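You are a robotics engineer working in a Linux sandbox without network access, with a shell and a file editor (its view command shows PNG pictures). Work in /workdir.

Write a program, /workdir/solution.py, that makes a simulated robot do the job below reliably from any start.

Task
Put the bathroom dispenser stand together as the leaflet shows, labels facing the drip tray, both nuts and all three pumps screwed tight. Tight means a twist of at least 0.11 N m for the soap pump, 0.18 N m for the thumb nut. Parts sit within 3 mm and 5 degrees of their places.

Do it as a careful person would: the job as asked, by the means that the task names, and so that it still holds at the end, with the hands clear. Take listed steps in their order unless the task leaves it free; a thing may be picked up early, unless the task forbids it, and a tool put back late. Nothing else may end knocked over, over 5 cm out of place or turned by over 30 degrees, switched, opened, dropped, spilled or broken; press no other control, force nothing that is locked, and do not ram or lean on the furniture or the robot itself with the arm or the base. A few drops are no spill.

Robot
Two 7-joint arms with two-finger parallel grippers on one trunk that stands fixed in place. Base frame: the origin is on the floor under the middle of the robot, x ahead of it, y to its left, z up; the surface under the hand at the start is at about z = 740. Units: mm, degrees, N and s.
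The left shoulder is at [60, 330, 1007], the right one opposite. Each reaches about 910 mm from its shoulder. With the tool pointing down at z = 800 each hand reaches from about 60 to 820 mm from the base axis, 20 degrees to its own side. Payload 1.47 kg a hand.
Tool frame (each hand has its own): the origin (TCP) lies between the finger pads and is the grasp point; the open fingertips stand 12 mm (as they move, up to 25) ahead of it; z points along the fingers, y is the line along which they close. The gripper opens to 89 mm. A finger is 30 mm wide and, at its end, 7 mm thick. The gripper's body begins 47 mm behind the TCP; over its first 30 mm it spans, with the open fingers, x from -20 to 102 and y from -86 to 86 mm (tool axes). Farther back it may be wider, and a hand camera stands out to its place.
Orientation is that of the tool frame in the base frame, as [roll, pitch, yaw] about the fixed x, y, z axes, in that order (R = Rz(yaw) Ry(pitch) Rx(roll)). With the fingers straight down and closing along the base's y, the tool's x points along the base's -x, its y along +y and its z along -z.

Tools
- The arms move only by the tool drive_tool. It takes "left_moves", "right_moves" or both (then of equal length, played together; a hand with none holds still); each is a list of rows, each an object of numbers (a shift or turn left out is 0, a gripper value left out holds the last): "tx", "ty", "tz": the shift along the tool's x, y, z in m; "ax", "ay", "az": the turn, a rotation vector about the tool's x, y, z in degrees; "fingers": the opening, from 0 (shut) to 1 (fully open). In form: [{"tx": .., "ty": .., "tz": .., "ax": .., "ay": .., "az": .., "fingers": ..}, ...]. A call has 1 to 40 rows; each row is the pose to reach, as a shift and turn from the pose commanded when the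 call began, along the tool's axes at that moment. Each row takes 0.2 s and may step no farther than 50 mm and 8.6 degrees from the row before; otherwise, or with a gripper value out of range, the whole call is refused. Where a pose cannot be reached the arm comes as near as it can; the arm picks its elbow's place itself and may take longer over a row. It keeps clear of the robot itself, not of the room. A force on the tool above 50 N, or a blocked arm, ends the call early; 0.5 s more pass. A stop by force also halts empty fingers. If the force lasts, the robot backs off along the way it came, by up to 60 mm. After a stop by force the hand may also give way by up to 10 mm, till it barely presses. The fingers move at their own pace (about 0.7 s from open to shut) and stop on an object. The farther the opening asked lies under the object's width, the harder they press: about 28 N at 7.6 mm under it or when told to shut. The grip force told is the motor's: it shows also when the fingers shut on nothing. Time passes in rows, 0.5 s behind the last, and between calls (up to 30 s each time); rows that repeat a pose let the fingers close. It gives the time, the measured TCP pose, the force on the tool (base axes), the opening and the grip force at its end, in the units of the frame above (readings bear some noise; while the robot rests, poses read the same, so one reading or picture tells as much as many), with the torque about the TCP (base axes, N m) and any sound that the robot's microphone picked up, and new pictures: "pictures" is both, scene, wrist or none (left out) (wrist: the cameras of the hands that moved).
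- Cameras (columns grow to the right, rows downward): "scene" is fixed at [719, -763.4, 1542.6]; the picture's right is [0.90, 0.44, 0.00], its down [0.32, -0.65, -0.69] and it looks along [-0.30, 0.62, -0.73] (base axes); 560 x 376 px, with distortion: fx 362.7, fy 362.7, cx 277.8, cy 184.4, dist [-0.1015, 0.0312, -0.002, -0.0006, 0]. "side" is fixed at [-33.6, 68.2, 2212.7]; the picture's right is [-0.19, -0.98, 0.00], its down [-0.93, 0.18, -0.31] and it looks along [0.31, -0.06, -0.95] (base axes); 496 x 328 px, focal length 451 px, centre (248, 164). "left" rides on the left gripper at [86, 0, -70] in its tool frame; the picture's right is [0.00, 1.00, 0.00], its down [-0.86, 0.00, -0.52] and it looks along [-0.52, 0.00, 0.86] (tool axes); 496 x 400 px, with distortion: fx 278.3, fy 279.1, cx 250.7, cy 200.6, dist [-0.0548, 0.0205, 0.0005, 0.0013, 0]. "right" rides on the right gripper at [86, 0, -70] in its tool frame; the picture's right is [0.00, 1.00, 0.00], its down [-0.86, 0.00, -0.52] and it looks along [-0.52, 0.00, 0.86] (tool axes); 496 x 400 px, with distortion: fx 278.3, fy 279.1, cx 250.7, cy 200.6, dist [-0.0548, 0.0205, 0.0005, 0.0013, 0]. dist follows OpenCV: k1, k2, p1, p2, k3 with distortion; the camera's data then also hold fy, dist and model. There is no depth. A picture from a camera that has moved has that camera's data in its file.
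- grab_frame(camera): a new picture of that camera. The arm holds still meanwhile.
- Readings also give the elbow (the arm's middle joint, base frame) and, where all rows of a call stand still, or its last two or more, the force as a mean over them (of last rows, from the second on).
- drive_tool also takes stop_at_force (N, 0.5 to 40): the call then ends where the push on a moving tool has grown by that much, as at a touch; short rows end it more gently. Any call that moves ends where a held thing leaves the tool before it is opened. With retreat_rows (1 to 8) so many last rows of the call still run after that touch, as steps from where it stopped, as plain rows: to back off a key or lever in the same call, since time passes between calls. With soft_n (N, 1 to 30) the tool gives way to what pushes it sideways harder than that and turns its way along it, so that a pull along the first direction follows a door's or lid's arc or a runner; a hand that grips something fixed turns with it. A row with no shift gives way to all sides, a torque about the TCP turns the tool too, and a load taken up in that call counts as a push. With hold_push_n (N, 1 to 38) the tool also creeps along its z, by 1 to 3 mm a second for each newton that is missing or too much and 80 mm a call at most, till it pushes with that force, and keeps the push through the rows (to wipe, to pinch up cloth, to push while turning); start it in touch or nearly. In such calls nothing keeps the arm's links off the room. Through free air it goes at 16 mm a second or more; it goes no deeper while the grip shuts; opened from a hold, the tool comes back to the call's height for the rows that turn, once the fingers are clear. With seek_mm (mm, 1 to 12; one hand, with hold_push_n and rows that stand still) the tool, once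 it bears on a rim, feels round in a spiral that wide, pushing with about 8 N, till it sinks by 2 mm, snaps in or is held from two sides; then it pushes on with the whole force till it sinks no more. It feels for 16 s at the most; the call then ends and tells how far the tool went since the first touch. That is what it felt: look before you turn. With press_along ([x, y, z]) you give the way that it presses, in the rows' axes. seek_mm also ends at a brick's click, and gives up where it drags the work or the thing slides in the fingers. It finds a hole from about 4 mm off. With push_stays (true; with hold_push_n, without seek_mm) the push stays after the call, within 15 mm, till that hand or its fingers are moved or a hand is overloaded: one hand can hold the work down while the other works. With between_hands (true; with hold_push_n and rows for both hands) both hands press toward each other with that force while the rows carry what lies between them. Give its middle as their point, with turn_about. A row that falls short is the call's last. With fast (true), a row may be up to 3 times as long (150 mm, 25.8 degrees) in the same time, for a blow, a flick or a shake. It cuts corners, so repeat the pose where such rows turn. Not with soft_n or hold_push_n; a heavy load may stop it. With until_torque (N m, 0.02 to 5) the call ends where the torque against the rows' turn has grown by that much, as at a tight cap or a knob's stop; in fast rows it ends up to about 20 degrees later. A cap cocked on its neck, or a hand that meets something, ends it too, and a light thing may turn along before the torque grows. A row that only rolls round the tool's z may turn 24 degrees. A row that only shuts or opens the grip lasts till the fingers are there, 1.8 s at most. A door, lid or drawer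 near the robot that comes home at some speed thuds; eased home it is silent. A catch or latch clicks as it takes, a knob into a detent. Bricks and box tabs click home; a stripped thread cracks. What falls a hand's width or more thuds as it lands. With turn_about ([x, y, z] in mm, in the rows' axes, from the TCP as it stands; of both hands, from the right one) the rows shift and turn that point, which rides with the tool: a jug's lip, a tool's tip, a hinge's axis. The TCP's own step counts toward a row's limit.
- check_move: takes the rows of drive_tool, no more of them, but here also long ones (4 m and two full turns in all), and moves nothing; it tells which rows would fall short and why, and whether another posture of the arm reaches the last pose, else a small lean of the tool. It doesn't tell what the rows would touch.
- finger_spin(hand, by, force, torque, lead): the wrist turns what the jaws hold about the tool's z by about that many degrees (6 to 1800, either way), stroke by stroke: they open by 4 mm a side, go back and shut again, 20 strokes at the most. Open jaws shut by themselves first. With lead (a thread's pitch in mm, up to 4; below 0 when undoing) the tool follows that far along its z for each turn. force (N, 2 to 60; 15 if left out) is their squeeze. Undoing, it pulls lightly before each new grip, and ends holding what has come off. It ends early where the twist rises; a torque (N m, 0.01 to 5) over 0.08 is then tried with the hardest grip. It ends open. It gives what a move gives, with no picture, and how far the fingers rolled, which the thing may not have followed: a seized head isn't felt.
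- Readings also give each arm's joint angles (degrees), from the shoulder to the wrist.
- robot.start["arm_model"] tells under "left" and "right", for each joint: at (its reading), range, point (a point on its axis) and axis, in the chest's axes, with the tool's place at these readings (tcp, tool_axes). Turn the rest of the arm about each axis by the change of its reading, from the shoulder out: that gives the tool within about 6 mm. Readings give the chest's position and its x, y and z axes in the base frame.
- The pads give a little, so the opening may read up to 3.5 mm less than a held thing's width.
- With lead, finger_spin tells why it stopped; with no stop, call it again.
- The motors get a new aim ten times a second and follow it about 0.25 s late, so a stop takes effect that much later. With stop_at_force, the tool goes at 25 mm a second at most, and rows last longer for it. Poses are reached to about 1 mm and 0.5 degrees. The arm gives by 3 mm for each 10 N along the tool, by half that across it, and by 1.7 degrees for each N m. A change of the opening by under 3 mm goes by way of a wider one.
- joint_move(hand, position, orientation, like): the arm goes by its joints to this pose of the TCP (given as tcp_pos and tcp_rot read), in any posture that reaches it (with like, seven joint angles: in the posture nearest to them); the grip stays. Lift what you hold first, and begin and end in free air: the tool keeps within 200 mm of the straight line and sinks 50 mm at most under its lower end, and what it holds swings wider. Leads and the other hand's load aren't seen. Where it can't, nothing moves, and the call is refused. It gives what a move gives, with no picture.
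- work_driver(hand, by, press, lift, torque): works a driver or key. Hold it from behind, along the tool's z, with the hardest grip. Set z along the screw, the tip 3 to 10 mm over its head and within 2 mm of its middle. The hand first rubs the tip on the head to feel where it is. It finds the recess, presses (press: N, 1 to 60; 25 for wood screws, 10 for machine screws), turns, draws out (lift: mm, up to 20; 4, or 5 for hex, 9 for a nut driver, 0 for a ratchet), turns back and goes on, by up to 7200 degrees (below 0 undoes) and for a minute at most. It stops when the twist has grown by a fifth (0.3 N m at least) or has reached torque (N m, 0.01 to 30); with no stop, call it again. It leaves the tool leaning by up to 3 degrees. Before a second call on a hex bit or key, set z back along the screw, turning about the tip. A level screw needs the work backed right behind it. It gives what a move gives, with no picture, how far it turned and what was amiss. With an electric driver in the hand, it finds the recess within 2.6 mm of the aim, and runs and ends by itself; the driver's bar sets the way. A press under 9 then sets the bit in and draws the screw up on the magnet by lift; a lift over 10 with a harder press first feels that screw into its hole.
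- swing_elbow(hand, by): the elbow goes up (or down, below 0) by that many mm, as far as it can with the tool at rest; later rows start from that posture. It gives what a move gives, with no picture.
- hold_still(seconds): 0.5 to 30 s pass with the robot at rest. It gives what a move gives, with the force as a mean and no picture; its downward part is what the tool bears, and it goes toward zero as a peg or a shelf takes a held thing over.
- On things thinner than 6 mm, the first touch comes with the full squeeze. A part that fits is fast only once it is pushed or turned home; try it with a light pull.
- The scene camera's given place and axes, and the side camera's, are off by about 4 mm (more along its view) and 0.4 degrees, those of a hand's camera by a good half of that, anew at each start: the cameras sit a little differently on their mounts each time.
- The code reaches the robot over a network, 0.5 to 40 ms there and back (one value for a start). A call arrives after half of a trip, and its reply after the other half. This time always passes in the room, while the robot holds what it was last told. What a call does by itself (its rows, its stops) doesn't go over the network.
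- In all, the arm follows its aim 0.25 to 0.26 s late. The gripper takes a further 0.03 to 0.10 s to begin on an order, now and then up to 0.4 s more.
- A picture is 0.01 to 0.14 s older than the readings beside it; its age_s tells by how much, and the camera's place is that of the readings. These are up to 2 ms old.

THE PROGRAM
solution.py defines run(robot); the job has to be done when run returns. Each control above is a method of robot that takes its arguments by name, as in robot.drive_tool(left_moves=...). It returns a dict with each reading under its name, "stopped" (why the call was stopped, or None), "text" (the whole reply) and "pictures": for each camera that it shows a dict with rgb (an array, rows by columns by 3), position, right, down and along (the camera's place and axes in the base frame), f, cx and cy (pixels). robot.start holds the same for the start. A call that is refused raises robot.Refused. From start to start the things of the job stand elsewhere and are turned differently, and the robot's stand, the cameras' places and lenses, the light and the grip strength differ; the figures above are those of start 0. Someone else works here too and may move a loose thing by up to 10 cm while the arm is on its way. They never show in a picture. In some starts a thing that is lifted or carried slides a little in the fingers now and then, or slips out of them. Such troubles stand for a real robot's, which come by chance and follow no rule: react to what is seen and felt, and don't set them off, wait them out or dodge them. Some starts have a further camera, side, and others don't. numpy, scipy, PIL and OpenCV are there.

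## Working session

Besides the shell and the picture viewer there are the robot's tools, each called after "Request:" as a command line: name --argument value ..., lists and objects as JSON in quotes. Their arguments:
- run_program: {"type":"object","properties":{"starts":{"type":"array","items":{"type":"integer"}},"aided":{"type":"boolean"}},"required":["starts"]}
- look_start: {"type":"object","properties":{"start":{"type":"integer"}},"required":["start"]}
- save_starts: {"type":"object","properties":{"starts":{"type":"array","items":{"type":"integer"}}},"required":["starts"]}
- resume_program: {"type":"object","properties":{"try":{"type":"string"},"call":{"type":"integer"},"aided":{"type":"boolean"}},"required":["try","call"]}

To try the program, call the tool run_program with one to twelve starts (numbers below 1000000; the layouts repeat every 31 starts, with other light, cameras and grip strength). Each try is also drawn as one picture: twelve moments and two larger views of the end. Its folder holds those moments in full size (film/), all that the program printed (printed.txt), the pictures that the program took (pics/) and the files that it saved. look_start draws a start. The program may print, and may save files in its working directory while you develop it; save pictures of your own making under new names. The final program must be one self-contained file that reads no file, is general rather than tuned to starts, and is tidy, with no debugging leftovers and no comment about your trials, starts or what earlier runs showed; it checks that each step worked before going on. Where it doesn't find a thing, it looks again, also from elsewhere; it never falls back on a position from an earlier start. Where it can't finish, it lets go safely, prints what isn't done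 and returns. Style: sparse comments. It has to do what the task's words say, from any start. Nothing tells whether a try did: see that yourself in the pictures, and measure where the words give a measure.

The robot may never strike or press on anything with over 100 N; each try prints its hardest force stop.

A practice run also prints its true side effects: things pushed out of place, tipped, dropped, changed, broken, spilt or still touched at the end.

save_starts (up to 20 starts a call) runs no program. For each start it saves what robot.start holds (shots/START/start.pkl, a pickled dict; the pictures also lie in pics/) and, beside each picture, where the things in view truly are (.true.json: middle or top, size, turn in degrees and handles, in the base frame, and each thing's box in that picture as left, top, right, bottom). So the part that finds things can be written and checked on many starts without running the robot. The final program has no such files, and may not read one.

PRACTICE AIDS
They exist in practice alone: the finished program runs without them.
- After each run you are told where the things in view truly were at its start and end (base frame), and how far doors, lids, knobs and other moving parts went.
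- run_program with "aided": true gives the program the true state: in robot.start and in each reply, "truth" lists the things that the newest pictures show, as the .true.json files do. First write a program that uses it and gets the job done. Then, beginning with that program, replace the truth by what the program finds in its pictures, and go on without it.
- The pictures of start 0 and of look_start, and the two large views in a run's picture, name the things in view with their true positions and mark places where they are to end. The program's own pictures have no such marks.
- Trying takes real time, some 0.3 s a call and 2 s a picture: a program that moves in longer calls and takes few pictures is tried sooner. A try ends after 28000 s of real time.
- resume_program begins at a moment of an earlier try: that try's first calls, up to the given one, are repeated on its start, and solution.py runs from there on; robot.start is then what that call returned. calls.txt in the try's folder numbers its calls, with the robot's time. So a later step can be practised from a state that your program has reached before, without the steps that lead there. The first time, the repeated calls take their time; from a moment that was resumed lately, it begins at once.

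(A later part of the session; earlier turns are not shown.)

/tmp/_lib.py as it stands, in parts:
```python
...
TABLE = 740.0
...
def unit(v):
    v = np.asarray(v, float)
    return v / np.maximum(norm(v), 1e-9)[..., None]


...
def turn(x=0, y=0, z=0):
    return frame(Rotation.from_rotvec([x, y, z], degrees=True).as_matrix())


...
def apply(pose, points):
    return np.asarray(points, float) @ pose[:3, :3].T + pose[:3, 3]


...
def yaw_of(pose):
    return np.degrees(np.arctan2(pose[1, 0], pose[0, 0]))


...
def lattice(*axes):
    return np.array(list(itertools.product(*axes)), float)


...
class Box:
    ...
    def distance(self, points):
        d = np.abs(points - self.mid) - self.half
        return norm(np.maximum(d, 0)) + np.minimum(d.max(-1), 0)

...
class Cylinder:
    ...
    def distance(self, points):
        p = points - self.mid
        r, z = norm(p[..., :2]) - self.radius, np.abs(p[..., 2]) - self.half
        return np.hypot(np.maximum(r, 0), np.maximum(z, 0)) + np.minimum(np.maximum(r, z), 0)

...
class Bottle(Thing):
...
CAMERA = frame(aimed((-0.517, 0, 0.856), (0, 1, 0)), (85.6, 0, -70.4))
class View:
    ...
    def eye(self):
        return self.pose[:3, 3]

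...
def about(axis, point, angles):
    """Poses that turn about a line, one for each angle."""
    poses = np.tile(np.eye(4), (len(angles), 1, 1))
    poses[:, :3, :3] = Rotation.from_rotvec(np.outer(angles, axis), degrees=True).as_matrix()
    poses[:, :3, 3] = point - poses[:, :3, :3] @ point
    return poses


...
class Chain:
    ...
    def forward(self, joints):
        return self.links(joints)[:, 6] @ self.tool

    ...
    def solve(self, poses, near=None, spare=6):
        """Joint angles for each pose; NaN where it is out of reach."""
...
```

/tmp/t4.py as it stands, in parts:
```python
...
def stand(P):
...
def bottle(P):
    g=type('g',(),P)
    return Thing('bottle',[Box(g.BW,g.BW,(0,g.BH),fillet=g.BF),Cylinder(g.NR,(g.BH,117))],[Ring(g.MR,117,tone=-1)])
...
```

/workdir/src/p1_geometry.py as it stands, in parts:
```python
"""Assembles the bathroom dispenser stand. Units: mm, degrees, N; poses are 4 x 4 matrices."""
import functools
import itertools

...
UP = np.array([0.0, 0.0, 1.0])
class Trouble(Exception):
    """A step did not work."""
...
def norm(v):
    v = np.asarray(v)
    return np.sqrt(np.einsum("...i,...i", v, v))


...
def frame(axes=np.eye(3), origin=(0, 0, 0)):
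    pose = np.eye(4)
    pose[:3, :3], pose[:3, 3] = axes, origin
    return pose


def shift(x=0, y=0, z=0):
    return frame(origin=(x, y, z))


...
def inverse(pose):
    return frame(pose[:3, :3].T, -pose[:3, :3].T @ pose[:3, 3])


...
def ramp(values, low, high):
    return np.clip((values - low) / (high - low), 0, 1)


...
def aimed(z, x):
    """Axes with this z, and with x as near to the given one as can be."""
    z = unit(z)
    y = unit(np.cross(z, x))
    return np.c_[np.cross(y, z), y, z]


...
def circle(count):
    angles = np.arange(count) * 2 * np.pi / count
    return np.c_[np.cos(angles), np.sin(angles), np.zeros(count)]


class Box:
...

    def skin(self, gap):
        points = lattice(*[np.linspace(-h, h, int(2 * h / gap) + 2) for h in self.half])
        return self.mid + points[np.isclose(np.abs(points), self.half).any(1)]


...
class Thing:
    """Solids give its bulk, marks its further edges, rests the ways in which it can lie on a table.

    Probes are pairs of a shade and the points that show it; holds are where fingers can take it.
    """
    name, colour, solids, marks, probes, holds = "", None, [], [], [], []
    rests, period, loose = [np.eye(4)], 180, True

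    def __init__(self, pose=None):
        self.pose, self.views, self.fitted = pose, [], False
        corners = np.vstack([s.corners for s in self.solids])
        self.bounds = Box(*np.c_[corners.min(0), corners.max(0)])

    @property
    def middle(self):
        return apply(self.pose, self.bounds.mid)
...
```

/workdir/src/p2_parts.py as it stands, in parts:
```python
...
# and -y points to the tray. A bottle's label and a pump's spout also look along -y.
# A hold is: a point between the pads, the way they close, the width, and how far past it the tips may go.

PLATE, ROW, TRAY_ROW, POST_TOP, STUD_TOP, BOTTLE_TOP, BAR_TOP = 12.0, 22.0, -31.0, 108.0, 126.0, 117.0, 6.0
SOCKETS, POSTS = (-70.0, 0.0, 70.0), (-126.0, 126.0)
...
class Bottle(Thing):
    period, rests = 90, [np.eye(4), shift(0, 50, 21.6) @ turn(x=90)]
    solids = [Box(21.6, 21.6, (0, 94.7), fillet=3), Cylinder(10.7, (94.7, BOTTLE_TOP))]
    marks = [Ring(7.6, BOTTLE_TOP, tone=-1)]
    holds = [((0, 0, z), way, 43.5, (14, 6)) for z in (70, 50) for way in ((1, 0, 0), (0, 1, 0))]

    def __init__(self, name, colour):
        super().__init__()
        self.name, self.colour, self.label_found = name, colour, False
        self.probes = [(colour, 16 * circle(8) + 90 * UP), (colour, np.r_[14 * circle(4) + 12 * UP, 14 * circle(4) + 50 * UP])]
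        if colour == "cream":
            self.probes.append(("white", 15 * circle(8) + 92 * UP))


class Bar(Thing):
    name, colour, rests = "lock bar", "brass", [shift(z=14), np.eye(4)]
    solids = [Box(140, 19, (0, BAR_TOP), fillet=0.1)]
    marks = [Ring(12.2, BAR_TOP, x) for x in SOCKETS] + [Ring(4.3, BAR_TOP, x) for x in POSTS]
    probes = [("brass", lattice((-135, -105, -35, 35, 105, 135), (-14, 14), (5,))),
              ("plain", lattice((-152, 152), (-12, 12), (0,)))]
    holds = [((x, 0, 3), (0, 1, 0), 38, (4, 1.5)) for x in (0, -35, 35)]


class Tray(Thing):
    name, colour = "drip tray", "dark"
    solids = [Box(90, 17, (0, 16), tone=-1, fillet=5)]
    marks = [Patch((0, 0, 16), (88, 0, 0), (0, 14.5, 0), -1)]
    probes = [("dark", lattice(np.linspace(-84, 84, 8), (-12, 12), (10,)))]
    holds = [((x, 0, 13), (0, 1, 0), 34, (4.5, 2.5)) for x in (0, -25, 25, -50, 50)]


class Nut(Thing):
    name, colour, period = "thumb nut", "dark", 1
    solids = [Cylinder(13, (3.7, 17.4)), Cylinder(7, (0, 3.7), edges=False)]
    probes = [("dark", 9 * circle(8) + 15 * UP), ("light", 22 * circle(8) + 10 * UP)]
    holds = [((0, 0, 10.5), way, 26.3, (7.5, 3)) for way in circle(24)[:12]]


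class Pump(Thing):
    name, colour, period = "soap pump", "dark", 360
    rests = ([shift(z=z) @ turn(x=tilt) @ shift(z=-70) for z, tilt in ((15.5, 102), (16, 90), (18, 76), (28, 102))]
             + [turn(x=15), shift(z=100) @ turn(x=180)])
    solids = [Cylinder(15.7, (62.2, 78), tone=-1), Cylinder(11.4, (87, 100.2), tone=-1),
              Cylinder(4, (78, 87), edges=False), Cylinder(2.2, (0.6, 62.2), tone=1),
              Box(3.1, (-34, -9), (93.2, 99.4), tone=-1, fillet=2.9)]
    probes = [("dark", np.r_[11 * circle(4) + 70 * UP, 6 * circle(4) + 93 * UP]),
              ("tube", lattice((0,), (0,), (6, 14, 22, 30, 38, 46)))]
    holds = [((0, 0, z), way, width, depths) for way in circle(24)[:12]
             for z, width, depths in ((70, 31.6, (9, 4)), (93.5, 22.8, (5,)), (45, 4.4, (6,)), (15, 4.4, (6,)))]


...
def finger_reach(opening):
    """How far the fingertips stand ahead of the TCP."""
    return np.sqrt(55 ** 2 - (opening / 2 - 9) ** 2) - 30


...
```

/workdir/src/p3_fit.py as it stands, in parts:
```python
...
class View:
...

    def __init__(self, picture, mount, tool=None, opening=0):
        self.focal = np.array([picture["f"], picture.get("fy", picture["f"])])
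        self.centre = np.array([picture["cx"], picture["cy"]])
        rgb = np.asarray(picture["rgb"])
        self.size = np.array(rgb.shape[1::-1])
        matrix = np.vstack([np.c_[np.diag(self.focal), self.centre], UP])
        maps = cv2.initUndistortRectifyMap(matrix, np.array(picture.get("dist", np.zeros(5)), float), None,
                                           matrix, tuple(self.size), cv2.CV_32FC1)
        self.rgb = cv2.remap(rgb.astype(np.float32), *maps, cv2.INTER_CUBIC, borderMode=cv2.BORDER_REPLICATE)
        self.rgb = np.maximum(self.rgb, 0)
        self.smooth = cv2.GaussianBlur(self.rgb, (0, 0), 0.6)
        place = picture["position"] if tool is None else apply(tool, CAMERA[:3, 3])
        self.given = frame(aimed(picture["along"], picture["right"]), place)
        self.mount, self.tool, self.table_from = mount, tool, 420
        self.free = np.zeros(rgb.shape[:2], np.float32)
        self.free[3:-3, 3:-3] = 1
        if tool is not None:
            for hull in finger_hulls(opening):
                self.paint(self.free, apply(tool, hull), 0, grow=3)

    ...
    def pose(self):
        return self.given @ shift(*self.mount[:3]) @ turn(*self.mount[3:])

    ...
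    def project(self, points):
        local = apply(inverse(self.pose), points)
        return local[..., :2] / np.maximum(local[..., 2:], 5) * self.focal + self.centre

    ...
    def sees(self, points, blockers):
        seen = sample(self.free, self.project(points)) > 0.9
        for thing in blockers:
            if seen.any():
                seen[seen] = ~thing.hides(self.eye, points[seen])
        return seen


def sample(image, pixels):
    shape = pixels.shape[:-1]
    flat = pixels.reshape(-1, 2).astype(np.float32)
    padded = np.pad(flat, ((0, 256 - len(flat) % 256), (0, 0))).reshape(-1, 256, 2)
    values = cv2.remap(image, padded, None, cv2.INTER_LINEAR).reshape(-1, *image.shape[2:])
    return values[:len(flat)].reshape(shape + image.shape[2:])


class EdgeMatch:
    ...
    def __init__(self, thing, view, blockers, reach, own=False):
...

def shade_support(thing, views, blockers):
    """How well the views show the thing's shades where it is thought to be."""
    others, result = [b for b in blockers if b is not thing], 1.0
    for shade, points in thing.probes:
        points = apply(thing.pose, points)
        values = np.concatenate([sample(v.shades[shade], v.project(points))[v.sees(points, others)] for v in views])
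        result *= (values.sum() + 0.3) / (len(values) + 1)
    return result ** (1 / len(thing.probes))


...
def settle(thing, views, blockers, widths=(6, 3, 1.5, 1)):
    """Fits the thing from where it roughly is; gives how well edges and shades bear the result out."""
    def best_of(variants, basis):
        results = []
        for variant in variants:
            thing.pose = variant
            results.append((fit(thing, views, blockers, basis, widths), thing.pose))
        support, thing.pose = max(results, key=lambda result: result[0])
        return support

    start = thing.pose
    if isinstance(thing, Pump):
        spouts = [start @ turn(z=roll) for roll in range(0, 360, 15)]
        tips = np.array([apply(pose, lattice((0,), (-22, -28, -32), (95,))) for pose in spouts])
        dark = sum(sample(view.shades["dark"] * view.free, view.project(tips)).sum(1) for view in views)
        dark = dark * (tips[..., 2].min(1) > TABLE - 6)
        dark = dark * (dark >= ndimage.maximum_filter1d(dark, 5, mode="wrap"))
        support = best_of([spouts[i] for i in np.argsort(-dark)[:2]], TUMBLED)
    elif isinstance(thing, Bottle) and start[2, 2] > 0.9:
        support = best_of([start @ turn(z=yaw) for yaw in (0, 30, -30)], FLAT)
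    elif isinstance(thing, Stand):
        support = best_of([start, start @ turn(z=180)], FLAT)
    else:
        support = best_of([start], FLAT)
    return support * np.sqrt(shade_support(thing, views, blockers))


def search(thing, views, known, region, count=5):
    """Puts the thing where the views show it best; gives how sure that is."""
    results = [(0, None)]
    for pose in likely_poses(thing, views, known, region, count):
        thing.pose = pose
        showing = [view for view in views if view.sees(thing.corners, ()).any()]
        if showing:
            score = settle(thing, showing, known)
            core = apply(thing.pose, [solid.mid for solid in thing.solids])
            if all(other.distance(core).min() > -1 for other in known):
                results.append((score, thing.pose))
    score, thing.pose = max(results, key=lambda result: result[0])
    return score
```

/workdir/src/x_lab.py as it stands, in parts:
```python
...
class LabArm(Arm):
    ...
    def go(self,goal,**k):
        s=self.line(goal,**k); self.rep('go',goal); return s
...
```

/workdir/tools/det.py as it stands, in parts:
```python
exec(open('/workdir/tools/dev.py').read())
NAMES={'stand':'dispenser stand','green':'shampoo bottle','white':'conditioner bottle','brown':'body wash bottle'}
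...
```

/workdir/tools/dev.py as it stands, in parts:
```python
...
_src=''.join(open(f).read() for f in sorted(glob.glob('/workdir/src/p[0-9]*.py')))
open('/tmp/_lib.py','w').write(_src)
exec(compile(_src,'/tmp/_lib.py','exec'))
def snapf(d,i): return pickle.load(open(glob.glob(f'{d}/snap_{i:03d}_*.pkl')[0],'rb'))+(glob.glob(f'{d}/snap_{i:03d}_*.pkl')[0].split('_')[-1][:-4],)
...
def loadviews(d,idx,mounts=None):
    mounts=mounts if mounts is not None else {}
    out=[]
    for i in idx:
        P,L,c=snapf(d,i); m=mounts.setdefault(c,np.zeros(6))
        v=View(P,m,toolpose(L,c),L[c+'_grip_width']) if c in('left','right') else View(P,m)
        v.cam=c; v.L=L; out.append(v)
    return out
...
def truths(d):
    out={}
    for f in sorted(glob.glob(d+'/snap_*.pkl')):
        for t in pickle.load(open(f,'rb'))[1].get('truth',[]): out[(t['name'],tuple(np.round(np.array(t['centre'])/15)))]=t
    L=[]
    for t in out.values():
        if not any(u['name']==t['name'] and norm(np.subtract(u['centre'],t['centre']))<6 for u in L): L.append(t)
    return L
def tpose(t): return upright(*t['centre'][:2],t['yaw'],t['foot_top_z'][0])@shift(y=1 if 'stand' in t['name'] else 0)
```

View /workdir/view/a.png

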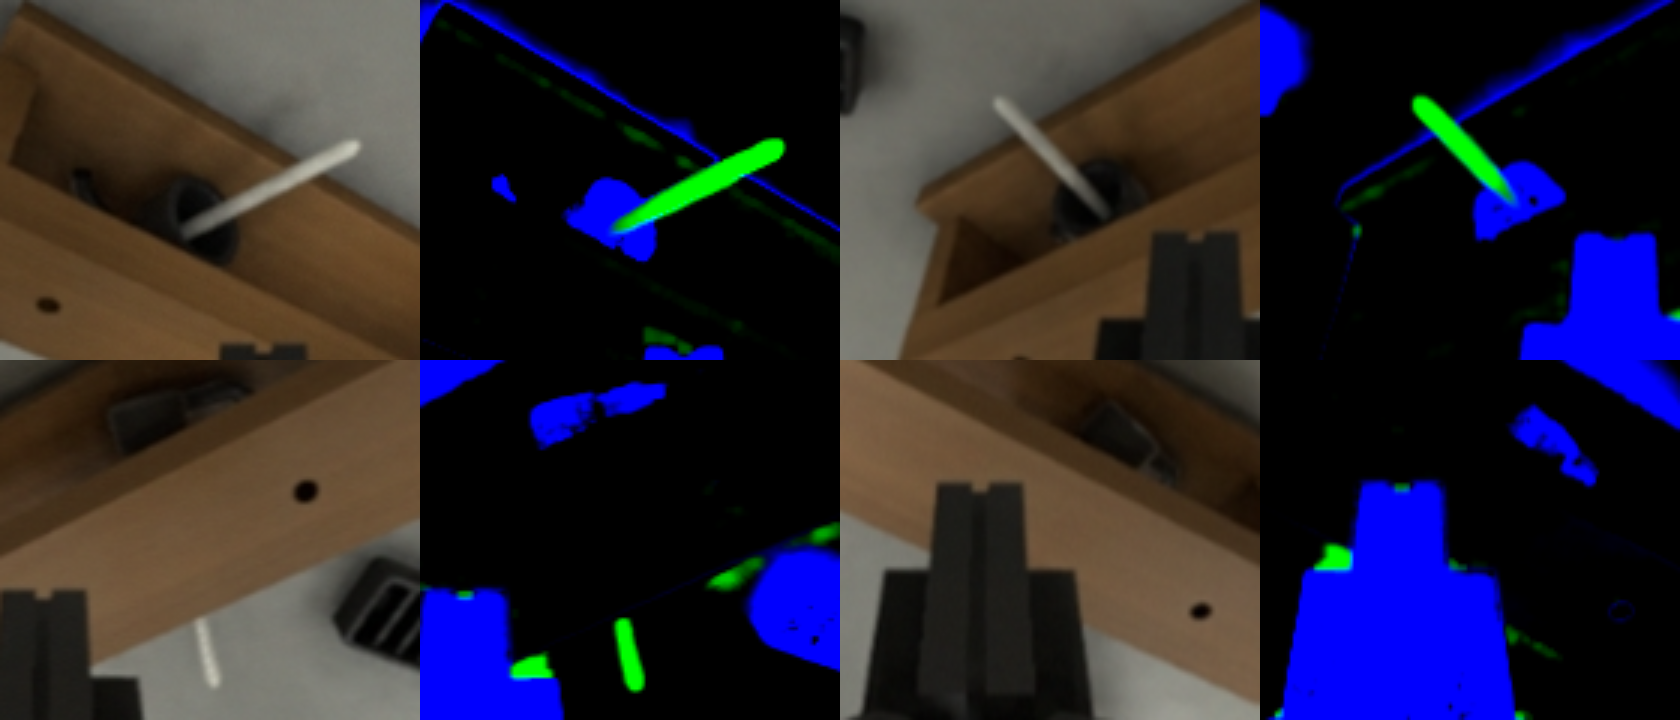

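```bash
cd /workdir; python3 - <<'E'
s=open('src/p3_fit.py').read()
s=s.replace('''        dark = dark * (tips[..., 2].min(1) > TABLE - 6)
''','''        gaps = [tips[..., 2] - TABLE] + [other.distance(tips) for other in blockers if other is not thing]
        dark = (dark + 0.1) * (np.min(gaps, (0, 2)) > -3)
''')
s=s.replace("core = apply(thing.pose, [solid.mid for solid in thing.solids])","core = apply(thing.pose, [solid.mid for solid in thing.solids[:2]])")
s=s.replace("self.mount, self.tool, self.table_from = mount, tool, 420","self.mount, self.tool, self.table_from = mount, tool, table_from")
s=s.replace("def __init__(self, picture, mount, tool=None, opening=0):","def __init__(self, picture, mount, tool=None, opening=0, table_from=440):")
s=s.replace('''

def shade_support''','''
def shade_support''',1) if '\n\n\n\ndef shade_support' in s else s
s+='''

def find_label(bottle, views, blockers):
    """Turns the bottle's frame so that -y is the labelled face, if the views tell which that is."""
    others, contrasts = [b for b in blockers if b is not bottle], np.full(4, np.nan)
    for side in range(4):
        face, best = bottle.pose @ turn(z=90 * side), 0.22
        label, blank = (apply(face, lattice((-8, 0, 8), (-21.8,), z)) for z in ((40, 48, 62, 70), (10, 16, 22)))
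        for view in views:
            facing = unit(label.mean(0) - view.eye) @ face[:3, 1]
            seen = [points[view.sees(points, others)] for points in (label, blank)]
            if facing > best and min(map(len, seen)) > 3:
                inner, outer = (np.median(np.log(sample(view.smooth, view.project(p)) + 2).mean(1)) for p in seen)
                contrasts[side], best = (outer - inner) * (1 if bottle.colour == "cream" else -1), facing
    labelled, blank = contrasts > 0.45, contrasts < 0.3
    if labelled.sum() == 1 or blank.sum() == 3:
        bottle.pose = bottle.pose @ turn(z=90 * np.argmax(labelled if labelled.any() else ~blank))
        bottle.label_found = True
    return bottle.label_found
'''
open('src/p3_fit.py','w').write(s)
E
cat > /tmp/a.py <<'E'
exec(open('/workdir/tools/dev.py').read().replace("exec(compile(_src","exec(compile(_src.replace('    labelled, blank =','    print(contrasts,end=\" \")\\n    labelled, blank =')"))
for d in sorted(glob.glob('runs/018*')):
    V=loadviews(d,range(8)); T=truths(d); B=[]
    for u in T:
        if 'bottle' in u['name']:
            b=Bottle('b',{'sha':'green','con':'cream','bod':'brown'}[u['name'][:3]]); b.pose=tpose(u); B.append(b)
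    for b in B:
        y=yaw_of(b.pose); settle(b,V,B); b.pose=b.pose@turn(z=90*round(((y-yaw_of(b.pose)))/90)); print(b.colour[0],end=''); f=find_label(b,V,B); print(int(f),round((yaw_of(b.pose)-y+180)%360-180),end=' | ')
    print()
E
python3 /tmp/a.py; python3 tools/det.py runs/018_start{2,8,15,20} > /tmp/det1.txt 2>&1 &
```

```text
g[ nan 0.14 0.31  nan] 0 -2 | c[ 1.18 -0.1  -0.15 -0.27] 1 0 | b[ nan  nan  nan 0.05] 0 -1 | 
g[0.99  nan 0.18 0.38] 1 1 | c[ 1.19   nan -0.14   nan] 1 2 | b[ nan 0.01 0.12 0.17] 1 -2 | 
g[0.98 0.13 0.19  nan] 1 0 | c[ 1.16 -0.2    nan   nan] 1 0 | b[1.27 0.12 0.24 0.27] 1 0 | 
g[0.96  nan 0.09  nan] 1 -4 | c[  nan   nan -0.3  -0.23] 0 1 | b[ nan  nan  nan 0.13] 0 1 | 
g[0.62  nan  nan 0.15] 1 1 | c[  nan   nan   nan -0.13] 0 0 | b[nan 0.1 0.1 nan] 0 0 | 
g[ nan 0.42  nan 0.23] 0 -7 | c[ 1.25 -0.13   nan -0.25] 1 0 | b[0.86  nan 0.2   nan] 1 1 | 
g[ nan 0.15  nan 0.11] 0 -2 | c[ 1.21 -0.18   nan -0.13] 1 0 | b[1.08 0.09 0.28 0.2 ] 1 0 | 
g[ nan 0.22 0.13 0.19] 1 0 | c[ 1.2  -0.26 -0.19 -0.18] 1 -1 | b[1.15 0.3   nan 0.08] 1 -2 | 
g[ nan 0.18  nan 0.17] 0 -1 | c[ 1.08 -0.34 -0.23 -0.16] 1 0 | b[1.22 0.33 0.13 0.1 ] 1 0 | 
g[1.04 0.07 0.08 0.31] 1 0 | c[ 0.98 -0.16 -0.19 -0.31] 1 1 | b[ nan  nan 0.11 0.09] 0 -1 | 
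g[ nan  nan 0.18 0.32] 0 0 | c[  nan -0.32 -0.18   nan] 0 0 | b[1.32 0.21 0.15 0.17] 1 1 | 
g[0.93  nan  nan  nan] 1 -1 | c[ 0.95 -0.24   nan -0.21] 1 -1 | b[ 1.48  0.14  0.06 -0.09] 1 1 | 
```

```bash
cd /workdir; sed -i 's/labelled, blank = contrasts > 0.45, contrasts < 0.3/labelled, blank = contrasts > 0.6, contrasts < 0.4/' src/p3_fit.py; tail -22 src/p3_fit.py; cat /tmp/det1.txt; pgrep -af det.py
```

```text
                results.append((score, thing.pose))
    score, thing.pose = max(results, key=lambda result: result[0])
    return score


def find_label(bottle, views, blockers):
    """Turns the bottle's frame so that -y is the labelled face, if the views tell which that is."""
    others, contrasts = [b for b in blockers if b is not bottle], np.full(4, np.nan)
    for side in range(4):
        face, best = bottle.pose @ turn(z=90 * side), 0.22
        label, blank = (apply(face, lattice((-8, 0, 8), (-21.8,), z)) for z in ((40, 48, 62, 70), (10, 16, 22)))
        for view in views:
            facing = unit(label.mean(0) - view.eye) @ face[:3, 1]
            seen = [points[view.sees(points, others)] for points in (label, blank)]
            if facing > best and min(map(len, seen)) > 3:
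                inner, outer = (np.median(np.log(sample(view.smooth, view.project(p)) + 2).mean(1)) for p in seen)
                contrasts[side], best = (outer - inner) * (1 if bottle.colour == "cream" else -1), facing
    labelled, blank = contrasts > 0.6, contrasts < 0.4
    if labelled.sum() == 1 or blank.sum() == 3:
        bottle.pose = bottle.pose @ turn(z=90 * np.argmax(labelled if labelled.any() else ~blank))
        bottle.label_found = True
    return bottle.label_found
t2 58s leafl 0.61 2/0 | holde 0.57 2/0 | bar 0.58 4/0 | tray 0.67 5/0 | stand 0.43 3/1 [5s] | green 0.59 !!3/6 | brown 0.70 4/0 | white 0.59 4/0 | pump 0.74 2/1 [9s] | pump 0.71 !!14/2 [8s] | pump 0.63 !!16/0 [8s] | nut 0.75 1/0 | nut 0.71 0/0 | pump 0.34 !!46/7 [7s] | nut 0.26 !!619/0
t8 59s leafl 0.64 2/0 | holde 0.34 1/0 | bar 0.73 2/0 | tray 0.46 !!6/0 | stand 0.43 2/1 [5s] | green 0.36 1/0 | brown 0.62 2/1 | white 0.51 2/2 | pump 0.62 !!13/2 [8s] | pump 0.61 4/2 [9s] | pump 0.44 2/0 [8s] | nut 0.76 2/0 | nut 0.70 1/0 | pump 0.22 !!344/0 [7s] | nut 0.22 !!661/0
15 51s leafl 0.50 2/1 | holde 0.50 5/0 | bar 0.64 2/0 | tray 0.44 !!14/0 | stand 0.45 3/0 | green 0.58 2/3 | brown 0.69 1/1 | white 0.53 1/0 | pump 0.70 1/1 [7s] | pump 0.70 !!13/1 [7s] | pump 0.71 3/5 [8s] | nut 0.77 2/0 | nut 0.75 0/0 | pump 0.15 !!452/7 [7s] | nut 0.27 !!130/0
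```

```bash
cd /workdir; cat > src/p5_room.py <<'E'


# ---------------------------------------------------------------- room to move
# Hands and arms are clouds of balls: rows of x, y, z and radius.

DOWN = frame(np.diag([-1.0, 1.0, -1.0]))
TRUNK_FRONT, AMPLE = 150.0, 30.0


def box_balls(box, margin):
    radius = min(box.half.min(), 14)
    centres = box.mid + lattice(*[np.linspace(-s, s, int(np.ceil(1.6 * s / radius)) + 1) for s in box.half - radius])
    return np.c_[centres, np.full(len(centres), radius + margin)]


@functools.cache
def hand_balls(opening):
    tip, y = finger_reach(opening), opening / 2
    finger = np.vstack([box_balls(Box(15, (y, y + 6.5), (tip - 45, tip)), 0),
                        box_balls(Box(9, (y, y + 13), (tip - 45, tip - 12)), 0),
                        box_balls(Box(17, (y, y + 19), (tip - 52, tip - 38)), 2),
                        box_balls(Box(17, (20, 54 + 0.38 * opening), (-75, -40)), 3)])
    body = [Box((-25, 33), 52, (-150, -45)), Box((-56, -33), 18, (-115, -80)),
            Box((77, 112), 13, (-96, -64)), Box((37, 95), 13, (-128, -88))]
    wrist = [(0, 0, -back, 46) for back in (135, 165, 195, 225, 255)]
    return np.vstack([finger, finger * [1, -1, 1, 1], *(box_balls(box, 5) for box in body), wrist])


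def placed(poses, points):
    return points[:, :3] @ np.swapaxes(poses[..., :3, :3], -1, -2) + poses[..., None, :3, 3]


def shifted(pose, shifts):
    poses = np.tile(pose, (len(shifts), 1, 1))
    poses[:, :3, 3] += shifts
    return poses


def gaps(centres, radii, things, table=TABLE, most=AMPLE):
    """How far each ball is from the things, the table and the trunk."""
    radii = np.broadcast_to(radii, centres.shape[:-1]).ravel()
    flat = centres.reshape(-1, 3)
    result = np.minimum(np.minimum(flat[:, 2] - table, flat[:, 0] - TRUNK_FRONT) - radii, most)
    for thing in things:
        corners = apply(thing.pose, thing.bounds.corners)
        near = np.flatnonzero(flat[:, 2] - radii < corners[:, 2].max() + most)
        for k in (0, 1):
            near = near[np.abs(flat[near, k] - corners[:, k].mean()) - radii[near] < np.ptp(corners[:, k]) / 2 + most]
        if len(near):
            found = thing.distance(flat[near], radii[near] + most) - radii[near]
            result[near] = np.minimum(result[near], found)
    return result.reshape(centres.shape[:-1])


def hand_gap(poses, opening, things, **limits):
    balls = hand_balls(round(opening))
    return gaps(placed(poses, balls), balls[:, 3], things, **limits).min(-1)


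def arm_gap(arm, joints, things):
    links, chain = arm.chain.links(joints), arm.chain
    elbow, wrist = (placed(links[:, k], chain.points[k:k + 1]) for k in (3, 5))
    parts = np.linspace(0, 1, 8)[:, None]
    centres = elbow + parts * (wrist - elbow)
    return gaps(centres + [0, 0, 0], 58, things).min(-1)


def strain(joints):
    """How awkward postures are; infinite where they are of no use."""
    bend, twist, pitch, roll = joints[..., 3], np.abs(joints[..., 4]), joints[..., 5], np.abs(joints[..., 6])
    cost = (ramp(bend, 65, 40) + 2 * ramp(twist, 50, 125) + ramp(pitch, 100, 128) + 1.5 * ramp(pitch, 25, 5)
            + ramp(roll, 130, 168))
    return np.where((twist < 125) & (pitch > -50) & (pitch < 128) & (roll < 168), cost, np.inf)


def way_length(a, b):
    return np.abs(a - b).max(-1) / 100


def slide(arm, joints, pose, way, opening, things, least):
    """The posture at the end of a straight shift of the hand; None where reach or room is lacking."""
    count = int(norm(way) / 9) + 1
    poses = shifted(pose, np.linspace(0, 1, count + 1)[1:, None] * way)
    path = arm.chain.solve(poses, joints)
    if not np.isfinite(strain(path)).all() or np.abs(np.diff(np.vstack([joints, path]), axis=0)).max() > 9:
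        return None
    if hand_gap(poses, opening, things).min() < least or arm_gap(arm, path, things).min() < 0:
        return None
    return path[-1]


def route(arm, start, end, opening, things, load=None):
    """Postures that lead from one to the other, as low as there is room; load is points in the tool frame."""
    def raised(joints, height):
        tcp = arm.chain.forward(joints[None])[0, :3, 3]
        rise = np.degrees(max(height - tcp[2], 0) / max(norm((tcp - arm.chain.shoulder)[:2]), 300))
        return joints + rise * np.array([0, -1, 0, 0, 0, np.cos(np.radians(joints[4])) * (joints[5] + rise < 135), 0])

    for height in (0, 840, 890, 940, 990, 1050, 1120, 1200):
        corners = [start, raised(start, height), raised(end, height), end]
        legs = [np.linspace(a, b, int(np.abs(a - b).max() * pace) + 1, endpoint=False)
                for a, b, pace in zip(corners, corners[1:], (1, 0.5, 1))]
        path = ndimage.uniform_filter1d(np.vstack([[start] * 3, *legs, [end] * 4]), 5, axis=0, mode="nearest")
        poses = arm.chain.forward(path)
        done = np.r_[0, np.cumsum(norm(np.diff(poses[:, :3, 3], axis=0)) + np.abs(np.diff(path, axis=0)).max(1))]
        clouds = [hand_gap(poses, opening, things), arm_gap(arm, path, things)]
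        if load is not None:
            clouds.append(gaps(placed(poses, load), 0, things).min(-1))
        if all(np.all(gap > np.minimum(np.minimum(gap[0] + 0.1 * done, gap[-1] + 0.1 * (done[-1] - done)), 22) - 2)
               for gap in clouds):
            return path
    return None


def camera_poses(point, distance, ways):
    """Tool poses that look at the point from these directions, with the point above the fingers in the picture."""
    return np.array([frame(aimed(-way, side * np.cross(UP, way)), point + distance * way) @ turn(x=-12)
                     for way in ways for side in (1, -1)]) @ inverse(CAMERA)


def directions(*rises):
    return np.vstack([circle(12) * np.cos(rise) + UP * np.sin(rise) for rise in np.radians(rises)])


# ---------------------------------------------------------------- plans for moving a thing

APPROACH_GAP, RELEASE_GAP = 14, 8


class Target:
    """Poses at which a thing may be set down, on a base or else on the table.

    Gates are the heights at which the hand lines up on the way down; slack is how high the thing may be let go.
    """

    def __init__(self, poses, base=None, gates=(6,), slack=5, costs=0, from_above=False):
        self.local, self.base, self.gates, self.slack = np.array(poses), base, gates, slack
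        self.costs, self.from_above, self.hover = costs + np.zeros(len(poses)), from_above, gates[0] + 20

    @property
    def poses(self):
        return self.base.pose @ self.local if self.base else self.local


Grasp = collections.namedtuple("Grasp", "pose width cost")
Pick = collections.namedtuple("Pick", "arm grasp approach joints lift")
Place = collections.namedtuple("Place", "target index joints retreat")


@functools.cache
def grasps_of(kind):
    """The tool poses, in a thing's frame, that its holds allow."""
    thing, result = kind(pose=np.eye(4)), []
    for point, way, width, depths, cost in kind.holds:
        for rank, depth in enumerate(depths):
            poses = np.array([frame(aimed(-UP, side * np.cross(UP, way)), point) @ turn(y=lean)
                              @ shift(z=depth - finger_reach(width)) for side in (1, -1) for lean in range(0, 360, 15)])
            centres = [(placed(poses, balls), balls[:, 3])
                       for balls in (hand_balls(round(width + gap)) for gap in (3, APPROACH_GAP))]
            free = np.min([(thing.distance(c, 60) - radii).min(1) for c, radii in centres], 0) > 0.5
            result += [Grasp(pose, width, cost + 0.6 * rank) for pose in poses[free]]
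    return result


def exits(thing, things):
    """The shifts that draw a thing clear of its neighbours."""
    ways = [45 * UP] + [110 * way + rise * UP for rise in (30, 8) for way in circle(16)]
    skin = apply(thing.pose, thing.skin(6))
    now = gaps(skin, 0, things, table=0)
    parts = np.linspace(0, 1, 13)[1:, None, None]
    free = (way for way in ways if np.all(gaps(skin + parts * way, 0, things, table=0) > np.minimum(now, 0) - 2.5))
    first = next(free, None)
    return [] if first is None else [first] if first is ways[0] else [first, *free]


def plan_pick(arm, thing, grasp, things, lifts):
    pose, opening = thing.pose @ grasp.pose, grasp.width + APPROACH_GAP
    joints = arm.chain.solve(pose)
    if not np.isfinite(strain(joints[0])) or arm_gap(arm, joints, things)[0] < 0:
        return None
    if min(hand_gap(pose, width, things) for width in (opening, grasp.width)) < 0.8:
        return None
    lift = next((way for way in lifts if slide(arm, joints[0], pose, way, grasp.width, things, 0.5) is not None), None)
    for approach in (-75 * pose[:3, 2], 75 * UP, 75 * unit(UP - pose[:3, 2])) if lift is not None else ():
        standoff = slide(arm, joints[0], pose, approach, opening, things + [thing], 0.8)
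        if standoff is not None:
            return Pick(arm, grasp, approach, standoff, lift)
    return None


def plan_place(arm, thing, grasp, target, index, things):
    set_down = copy.copy(thing)
    set_down.pose = target.poses[index]
    pose, opening = shift(z=target.slack / 2) @ set_down.pose @ grasp.pose, grasp.width + RELEASE_GAP
    joints = arm.chain.solve(pose)
    if not np.isfinite(strain(joints[0])) or arm_gap(arm, joints, things)[0] < 0:
        return None
    hover = slide(arm, joints[0], pose, target.hover * UP, grasp.width, things, -1.5)
    for retreat in (-60 * pose[:3, 2], 60 * UP, 60 * unit(UP - pose[:3, 2])) if hover is not None else ():
        if slide(arm, joints[0], pose, retreat, opening, things + [set_down], -1.5) is not None:
            return Place(target, index, hover, retreat)
    return None


def pose_cost(poses, joints):
    """Favours an easy posture, a hand that points down and a camera that is not under it."""
    lean, camera = np.degrees(np.arccos(np.clip(-poses[..., 2, 2], -1, 1))), poses[..., 2, 0]
    return np.where(lean < 100, strain(joints) + lean / 40 + 2 * ramp(camera, -0.4, -0.9), np.inf)


def pick_options(arms, thing, things):
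    """Rows of arm, grasp, posture and cost for the likeliest ways to take a thing."""
    options, grasps = [], grasps_of(type(thing))
    for width in {grasp.width for grasp in grasps}:
        chosen = [grasp for grasp in grasps if grasp.width == width]
        poses = thing.pose @ np.array([grasp.pose for grasp in chosen])
        kept = np.flatnonzero(poses[:, 2, 2] < 0.15)
        kept = kept[hand_gap(poses[kept], width, []) > 0.8]
        room = np.minimum(*(hand_gap(poses[kept], width + gap, things, most=8) for gap in (0, APPROACH_GAP)))
        kept, room = kept[room > 0.8], room[room > 0.8]
        for arm in arms if len(kept) else ():
            joints = arm.chain.solve(poses[kept])
            costs = pose_cost(poses[kept], joints) + way_length(joints, arm.joints) + 3 * ramp(room, 4, 0.8)
            options += [(arm, chosen[i], posture, cost + chosen[i].cost)
                        for i, posture, cost in zip(kept, joints, costs) if np.isfinite(cost)]
    return sorted(options, key=lambda option: option[3])[:4000 // max(1, len(arms))]


def pairings(options, target, things):
    """Pairs of an option's and a target pose's number, the likeliest first."""
    options, rows = options[:max(40, 9000 // len(target.local))], []
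    for number, (arm, grasp, joints, cost) in enumerate(options):
        if not target.from_above or grasp.pose[2, 2] < -0.99:
            poses = shift(z=target.slack / 2) @ target.poses @ grasp.pose
            if poses[0, 2, 2] < 0.18 or target.base is None:
                ends = arm.chain.solve(poses)
                costs = cost + target.costs + pose_cost(poses, ends) + way_length(ends, joints)
                rows += [(costs[i], number, i, poses[i], grasp.width) for i in np.flatnonzero(np.isfinite(costs))]
    rows.sort(key=lambda row: row[0])
    for first in range(0, min(len(rows), 1500), 100):
        batch = [(cost, number, i, hand_gap(pose, width + RELEASE_GAP, things, most=8))
                 for cost, number, i, pose, width in rows[first:first + 100]]
        batch.sort(key=lambda row: row[0] + 3 * ramp(row[3], 5, -1.5))
        yield from (row[1:3] for row in batch if row[3] > -1.5)


def plan_move(arms, thing, target, things, accept=lambda pose: True, lifts=None):
    """A pick and a place that bring the thing to the target, or None."""
    lifts = lifts or exits(thing, things)
    options = pick_options(arms, thing, things) if lifts else []
    pick_for = functools.cache(lambda number: plan_pick(options[number][0], thing, options[number][1], things, lifts))
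    accepted = functools.cache(lambda index: accept(target.poses[index]))
    for number, index in pairings(options, target, things):
        pick = pick_for(number)
        place = pick and plan_place(pick.arm, thing, pick.grasp, target, index, things)
        if place and accepted(index):
            return pick, place
    return None


def free_spots(thing, things, area, liked, count=60):
    """A target of resting poses on the open table; liked gives a cost for each place."""
    spots = lattice(*(np.arange(low, high, 30) for low, high in area), (TABLE,))
    skin, poses, costs = thing.skin(30), [], []
    for rest, yaw in itertools.product(thing.set_downs, range(0, 360, 30)):
        turned = shifted(turn(z=yaw) @ rest, spots)
        room = gaps(placed(turned, skin), 0, things, table=0, most=60).min(1)
        cost = np.where(room > 15, 3 * ramp(room, 60, 15) + liked(spots), np.inf)
        best = np.argsort(cost)[:3 * count // (12 * len(thing.set_downs)):3]
        poses += [turned[i] for i in best if np.isfinite(cost[i])]
        costs += [cost[i] for i in best if np.isfinite(cost[i])]
    if not poses:
        raise Trouble(f"there is no room on the table for the {thing.name}")
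    return Target(poses, costs=np.array(costs))


# ---------------------------------------------------------------- plans for sliding the stand

UPRIGHT_REACH, FRICTION_RADIUS = 688.0, 120.0


def spare_reach(arms, poses):
    """The reach left to an upright hand at the farthest place where something is screwed on."""
    places = placed(poses, lattice(SOCKETS + POSTS, (ROW,), (0,)))[..., :2]
    return UPRIGHT_REACH - np.min([norm(places - arm.chain.shoulder[:2]) for arm in arms], 0).max(-1)


def dragged(pose, hook, pulls, steps=8):
    """The stand's poses along the way, for each straight pull at this point of it."""
    poses = [np.tile(pose, (len(pulls), 1, 1))]
    for _ in range(steps):
        lever = poses[-1][:, :3, :3] @ hook
        angles = np.cross(lever, pulls / steps)[:, 2] / (FRICTION_RADIUS ** 2 + hook @ hook)
        moved = about(UP, np.zeros(3), np.degrees(angles)) @ poses[-1]
        moved[:, :3, 3] = poses[-1][:, :3, 3] + lever + pulls / steps - moved[:, :3, :3] @ hook
        poses.append(moved)
    return np.stack(poses, 1)


def plan_drag(arms, stand, things, area):
    """Arm, hooked tool pose, pull, the stand's poses on the way and the loose things that are in it."""
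    pulls = lattice(np.arange(-260, 41, 20), np.arange(-280, 281, 20), (0,))
    rim, options = Box(142, 55, (6, 6.1)).skin(20)[::2], []
    for socket in SOCKETS:
        hook = np.array([socket, ROW, 0])
        poses = dragged(stand.pose, hook, pulls)
        ends = placed(poses[:, -1], rim)
        spare = spare_reach(arms, poses[:, -1])
        for i in np.flatnonzero((spare > 0) & (ends[..., 0].min(1) > area[0][0] - 45)):
            swept = placed(poses[i], rim)
            close = [t for t in things if gaps(swept[1:], 0, [t], table=0).min()
                     < min(25 if isinstance(t, Bottle) else 12, gaps(swept[0], 0, [t], table=0).min() - 1)]
            if all(t.loose for t in close):
                cost = norm(pulls[i]) / 100 + 1.5 * len(close) + 2 * ramp(spare[i], 30, 0)
                options.append((cost, socket, pulls[i], poses[i], close))
    for _, socket, pull, poses, close in sorted(options, key=lambda option: option[0])[:150]:
        rest = [t for t in things if t not in close]
        for arm, yaw in itertools.product(arms, (0, 180, 90, -90)):
            tool = stand.pose @ shift(socket, ROW, PLATE + 2 + finger_reach(0)) @ turn(z=yaw) @ DOWN
            joints = arm.chain.solve(tool)[0]
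            posts = [solid.distance(placed(inverse(stand.pose) @ tool, hand_balls(0))) - hand_balls(0)[:, 3]
                     for solid in stand.solids[5:]]
            if strain(joints) < 2 and np.min(posts) > 8 and all(
                    slide(arm, joints, tool, way, 0, rest, 4) is not None for way in (pull + 22 * unit(pull), 70 * UP)):
                return arm, tool, pull, poses, close
    return None
E
python3 - <<'E'
s=open('/workdir/src/p1_geometry.py').read()
s=s.replace("import functools\n","import collections\nimport copy\nimport functools\n")
s=s.replace('''    rests, period, loose = [np.eye(4)], 180, True
''','''    rests, set_downs, period, loose = [np.eye(4)], [np.eye(4)], 180, True
''')
s=s.replace('''    def skin(self, gap):
        return np.vstack([s.skin(gap) for s in self.solids])''','''    @classmethod
    @functools.cache
    def skin(cls, gap):
        return np.vstack([s.skin(gap) for s in cls.solids])''')
open('/workdir/src/p1_geometry.py','w').write(s)
s=open('/workdir/src/p2_parts.py').read()
s=s.replace("# A hold is: a point between the pads, the way they close, the width, and how far past it the tips may go.","# A hold is: a point between the pads, the way they close, the width, how far past it the tips may go, and a cost.")
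s=s.replace("holds = [((0, 0, z), way, 43.5, (14, 6)) for z in (70, 50) for way in ((1, 0, 0), (0, 1, 0))]","holds = [((0, 0, z), way, 43.5, (14, 6), cost) for z, cost in ((76, 0), (55, 1)) for way in np.eye(3)[:2]]")
s=s.replace('''    def __init__(self, name, colour):
        super().__init__()''','''    def __init__(self, name="bottle", colour="cream", pose=None):
        super().__init__(pose)''')
s=s.replace("holds = [((x, 0, 3), (0, 1, 0), 38, (4, 1.5)) for x in (0, -35, 35)]","holds = [((x, 0, 3), (0, 1, 0), 38, (3.5, 1.5, -1), abs(x) / 30) for x in (0, -35, 35)]")
s=s.replace("holds = [((x, 0, 13), (0, 1, 0), 34, (4.5, 2.5)) for x in (0, -25, 25, -50, 50)]","holds = [((x, 0, 13), (0, 1, 0), 34, (4, 2, -1), abs(x) / 40) for x in (0, -25, 25, -50, 50)]")
s=s.replace("holds = [((0, 0, 10.5), way, 26.3, (7.5, 3)) for way in circle(24)[:12]]","holds = [((0, 0, 10.5), way, 26.3, (6, 3, -1), 0) for way in circle(24)[:12]]")
s=s.replace('''    holds = [((0, 0, z), way, width, depths) for way in circle(24)[:12]
             for z, width, depths in ((70, 31.6, (9, 4)), (93.5, 22.8, (5,)), (45, 4.4, (6,)), (15, 4.4, (6,)))]''','''    set_downs = [rests[0] @ turn(z=roll) for roll in (78, -78)]
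    holds = [((0, 0, z), way, *more) for way in circle(24)[:12] for z, *more in (
        (70, 31.6, (8, 4, 1), 0), (75, 31.6, (8, 4), 0.5), (93.5, 22.8, (5, 1), 3), (45, 4.4, (6,), 5), (15, 4.4, (6,), 6))]''')
open('/workdir/src/p2_parts.py','w').write(s)
E
cat /tmp/det1.txt | tail -1
```

```text
20 60s leafl 0.59 2/0 | holde 0.63 2/0 | bar 0.55 2/0 | tray 0.72 2/1 | stand 0.55 2/0 [5s] | green 0.49 3/2 | brown 0.42 1/0 | white 0.48 2/0 | pump 0.74 1/0 [7s] | pump 0.74 2/1 [8s] | pump 0.55 2/3 [8s] | nut 0.77 1/0 | nut 0.76 1/0 | pump 0.34 !!289/75 [8s] | nut 0.28 !!434/0
```

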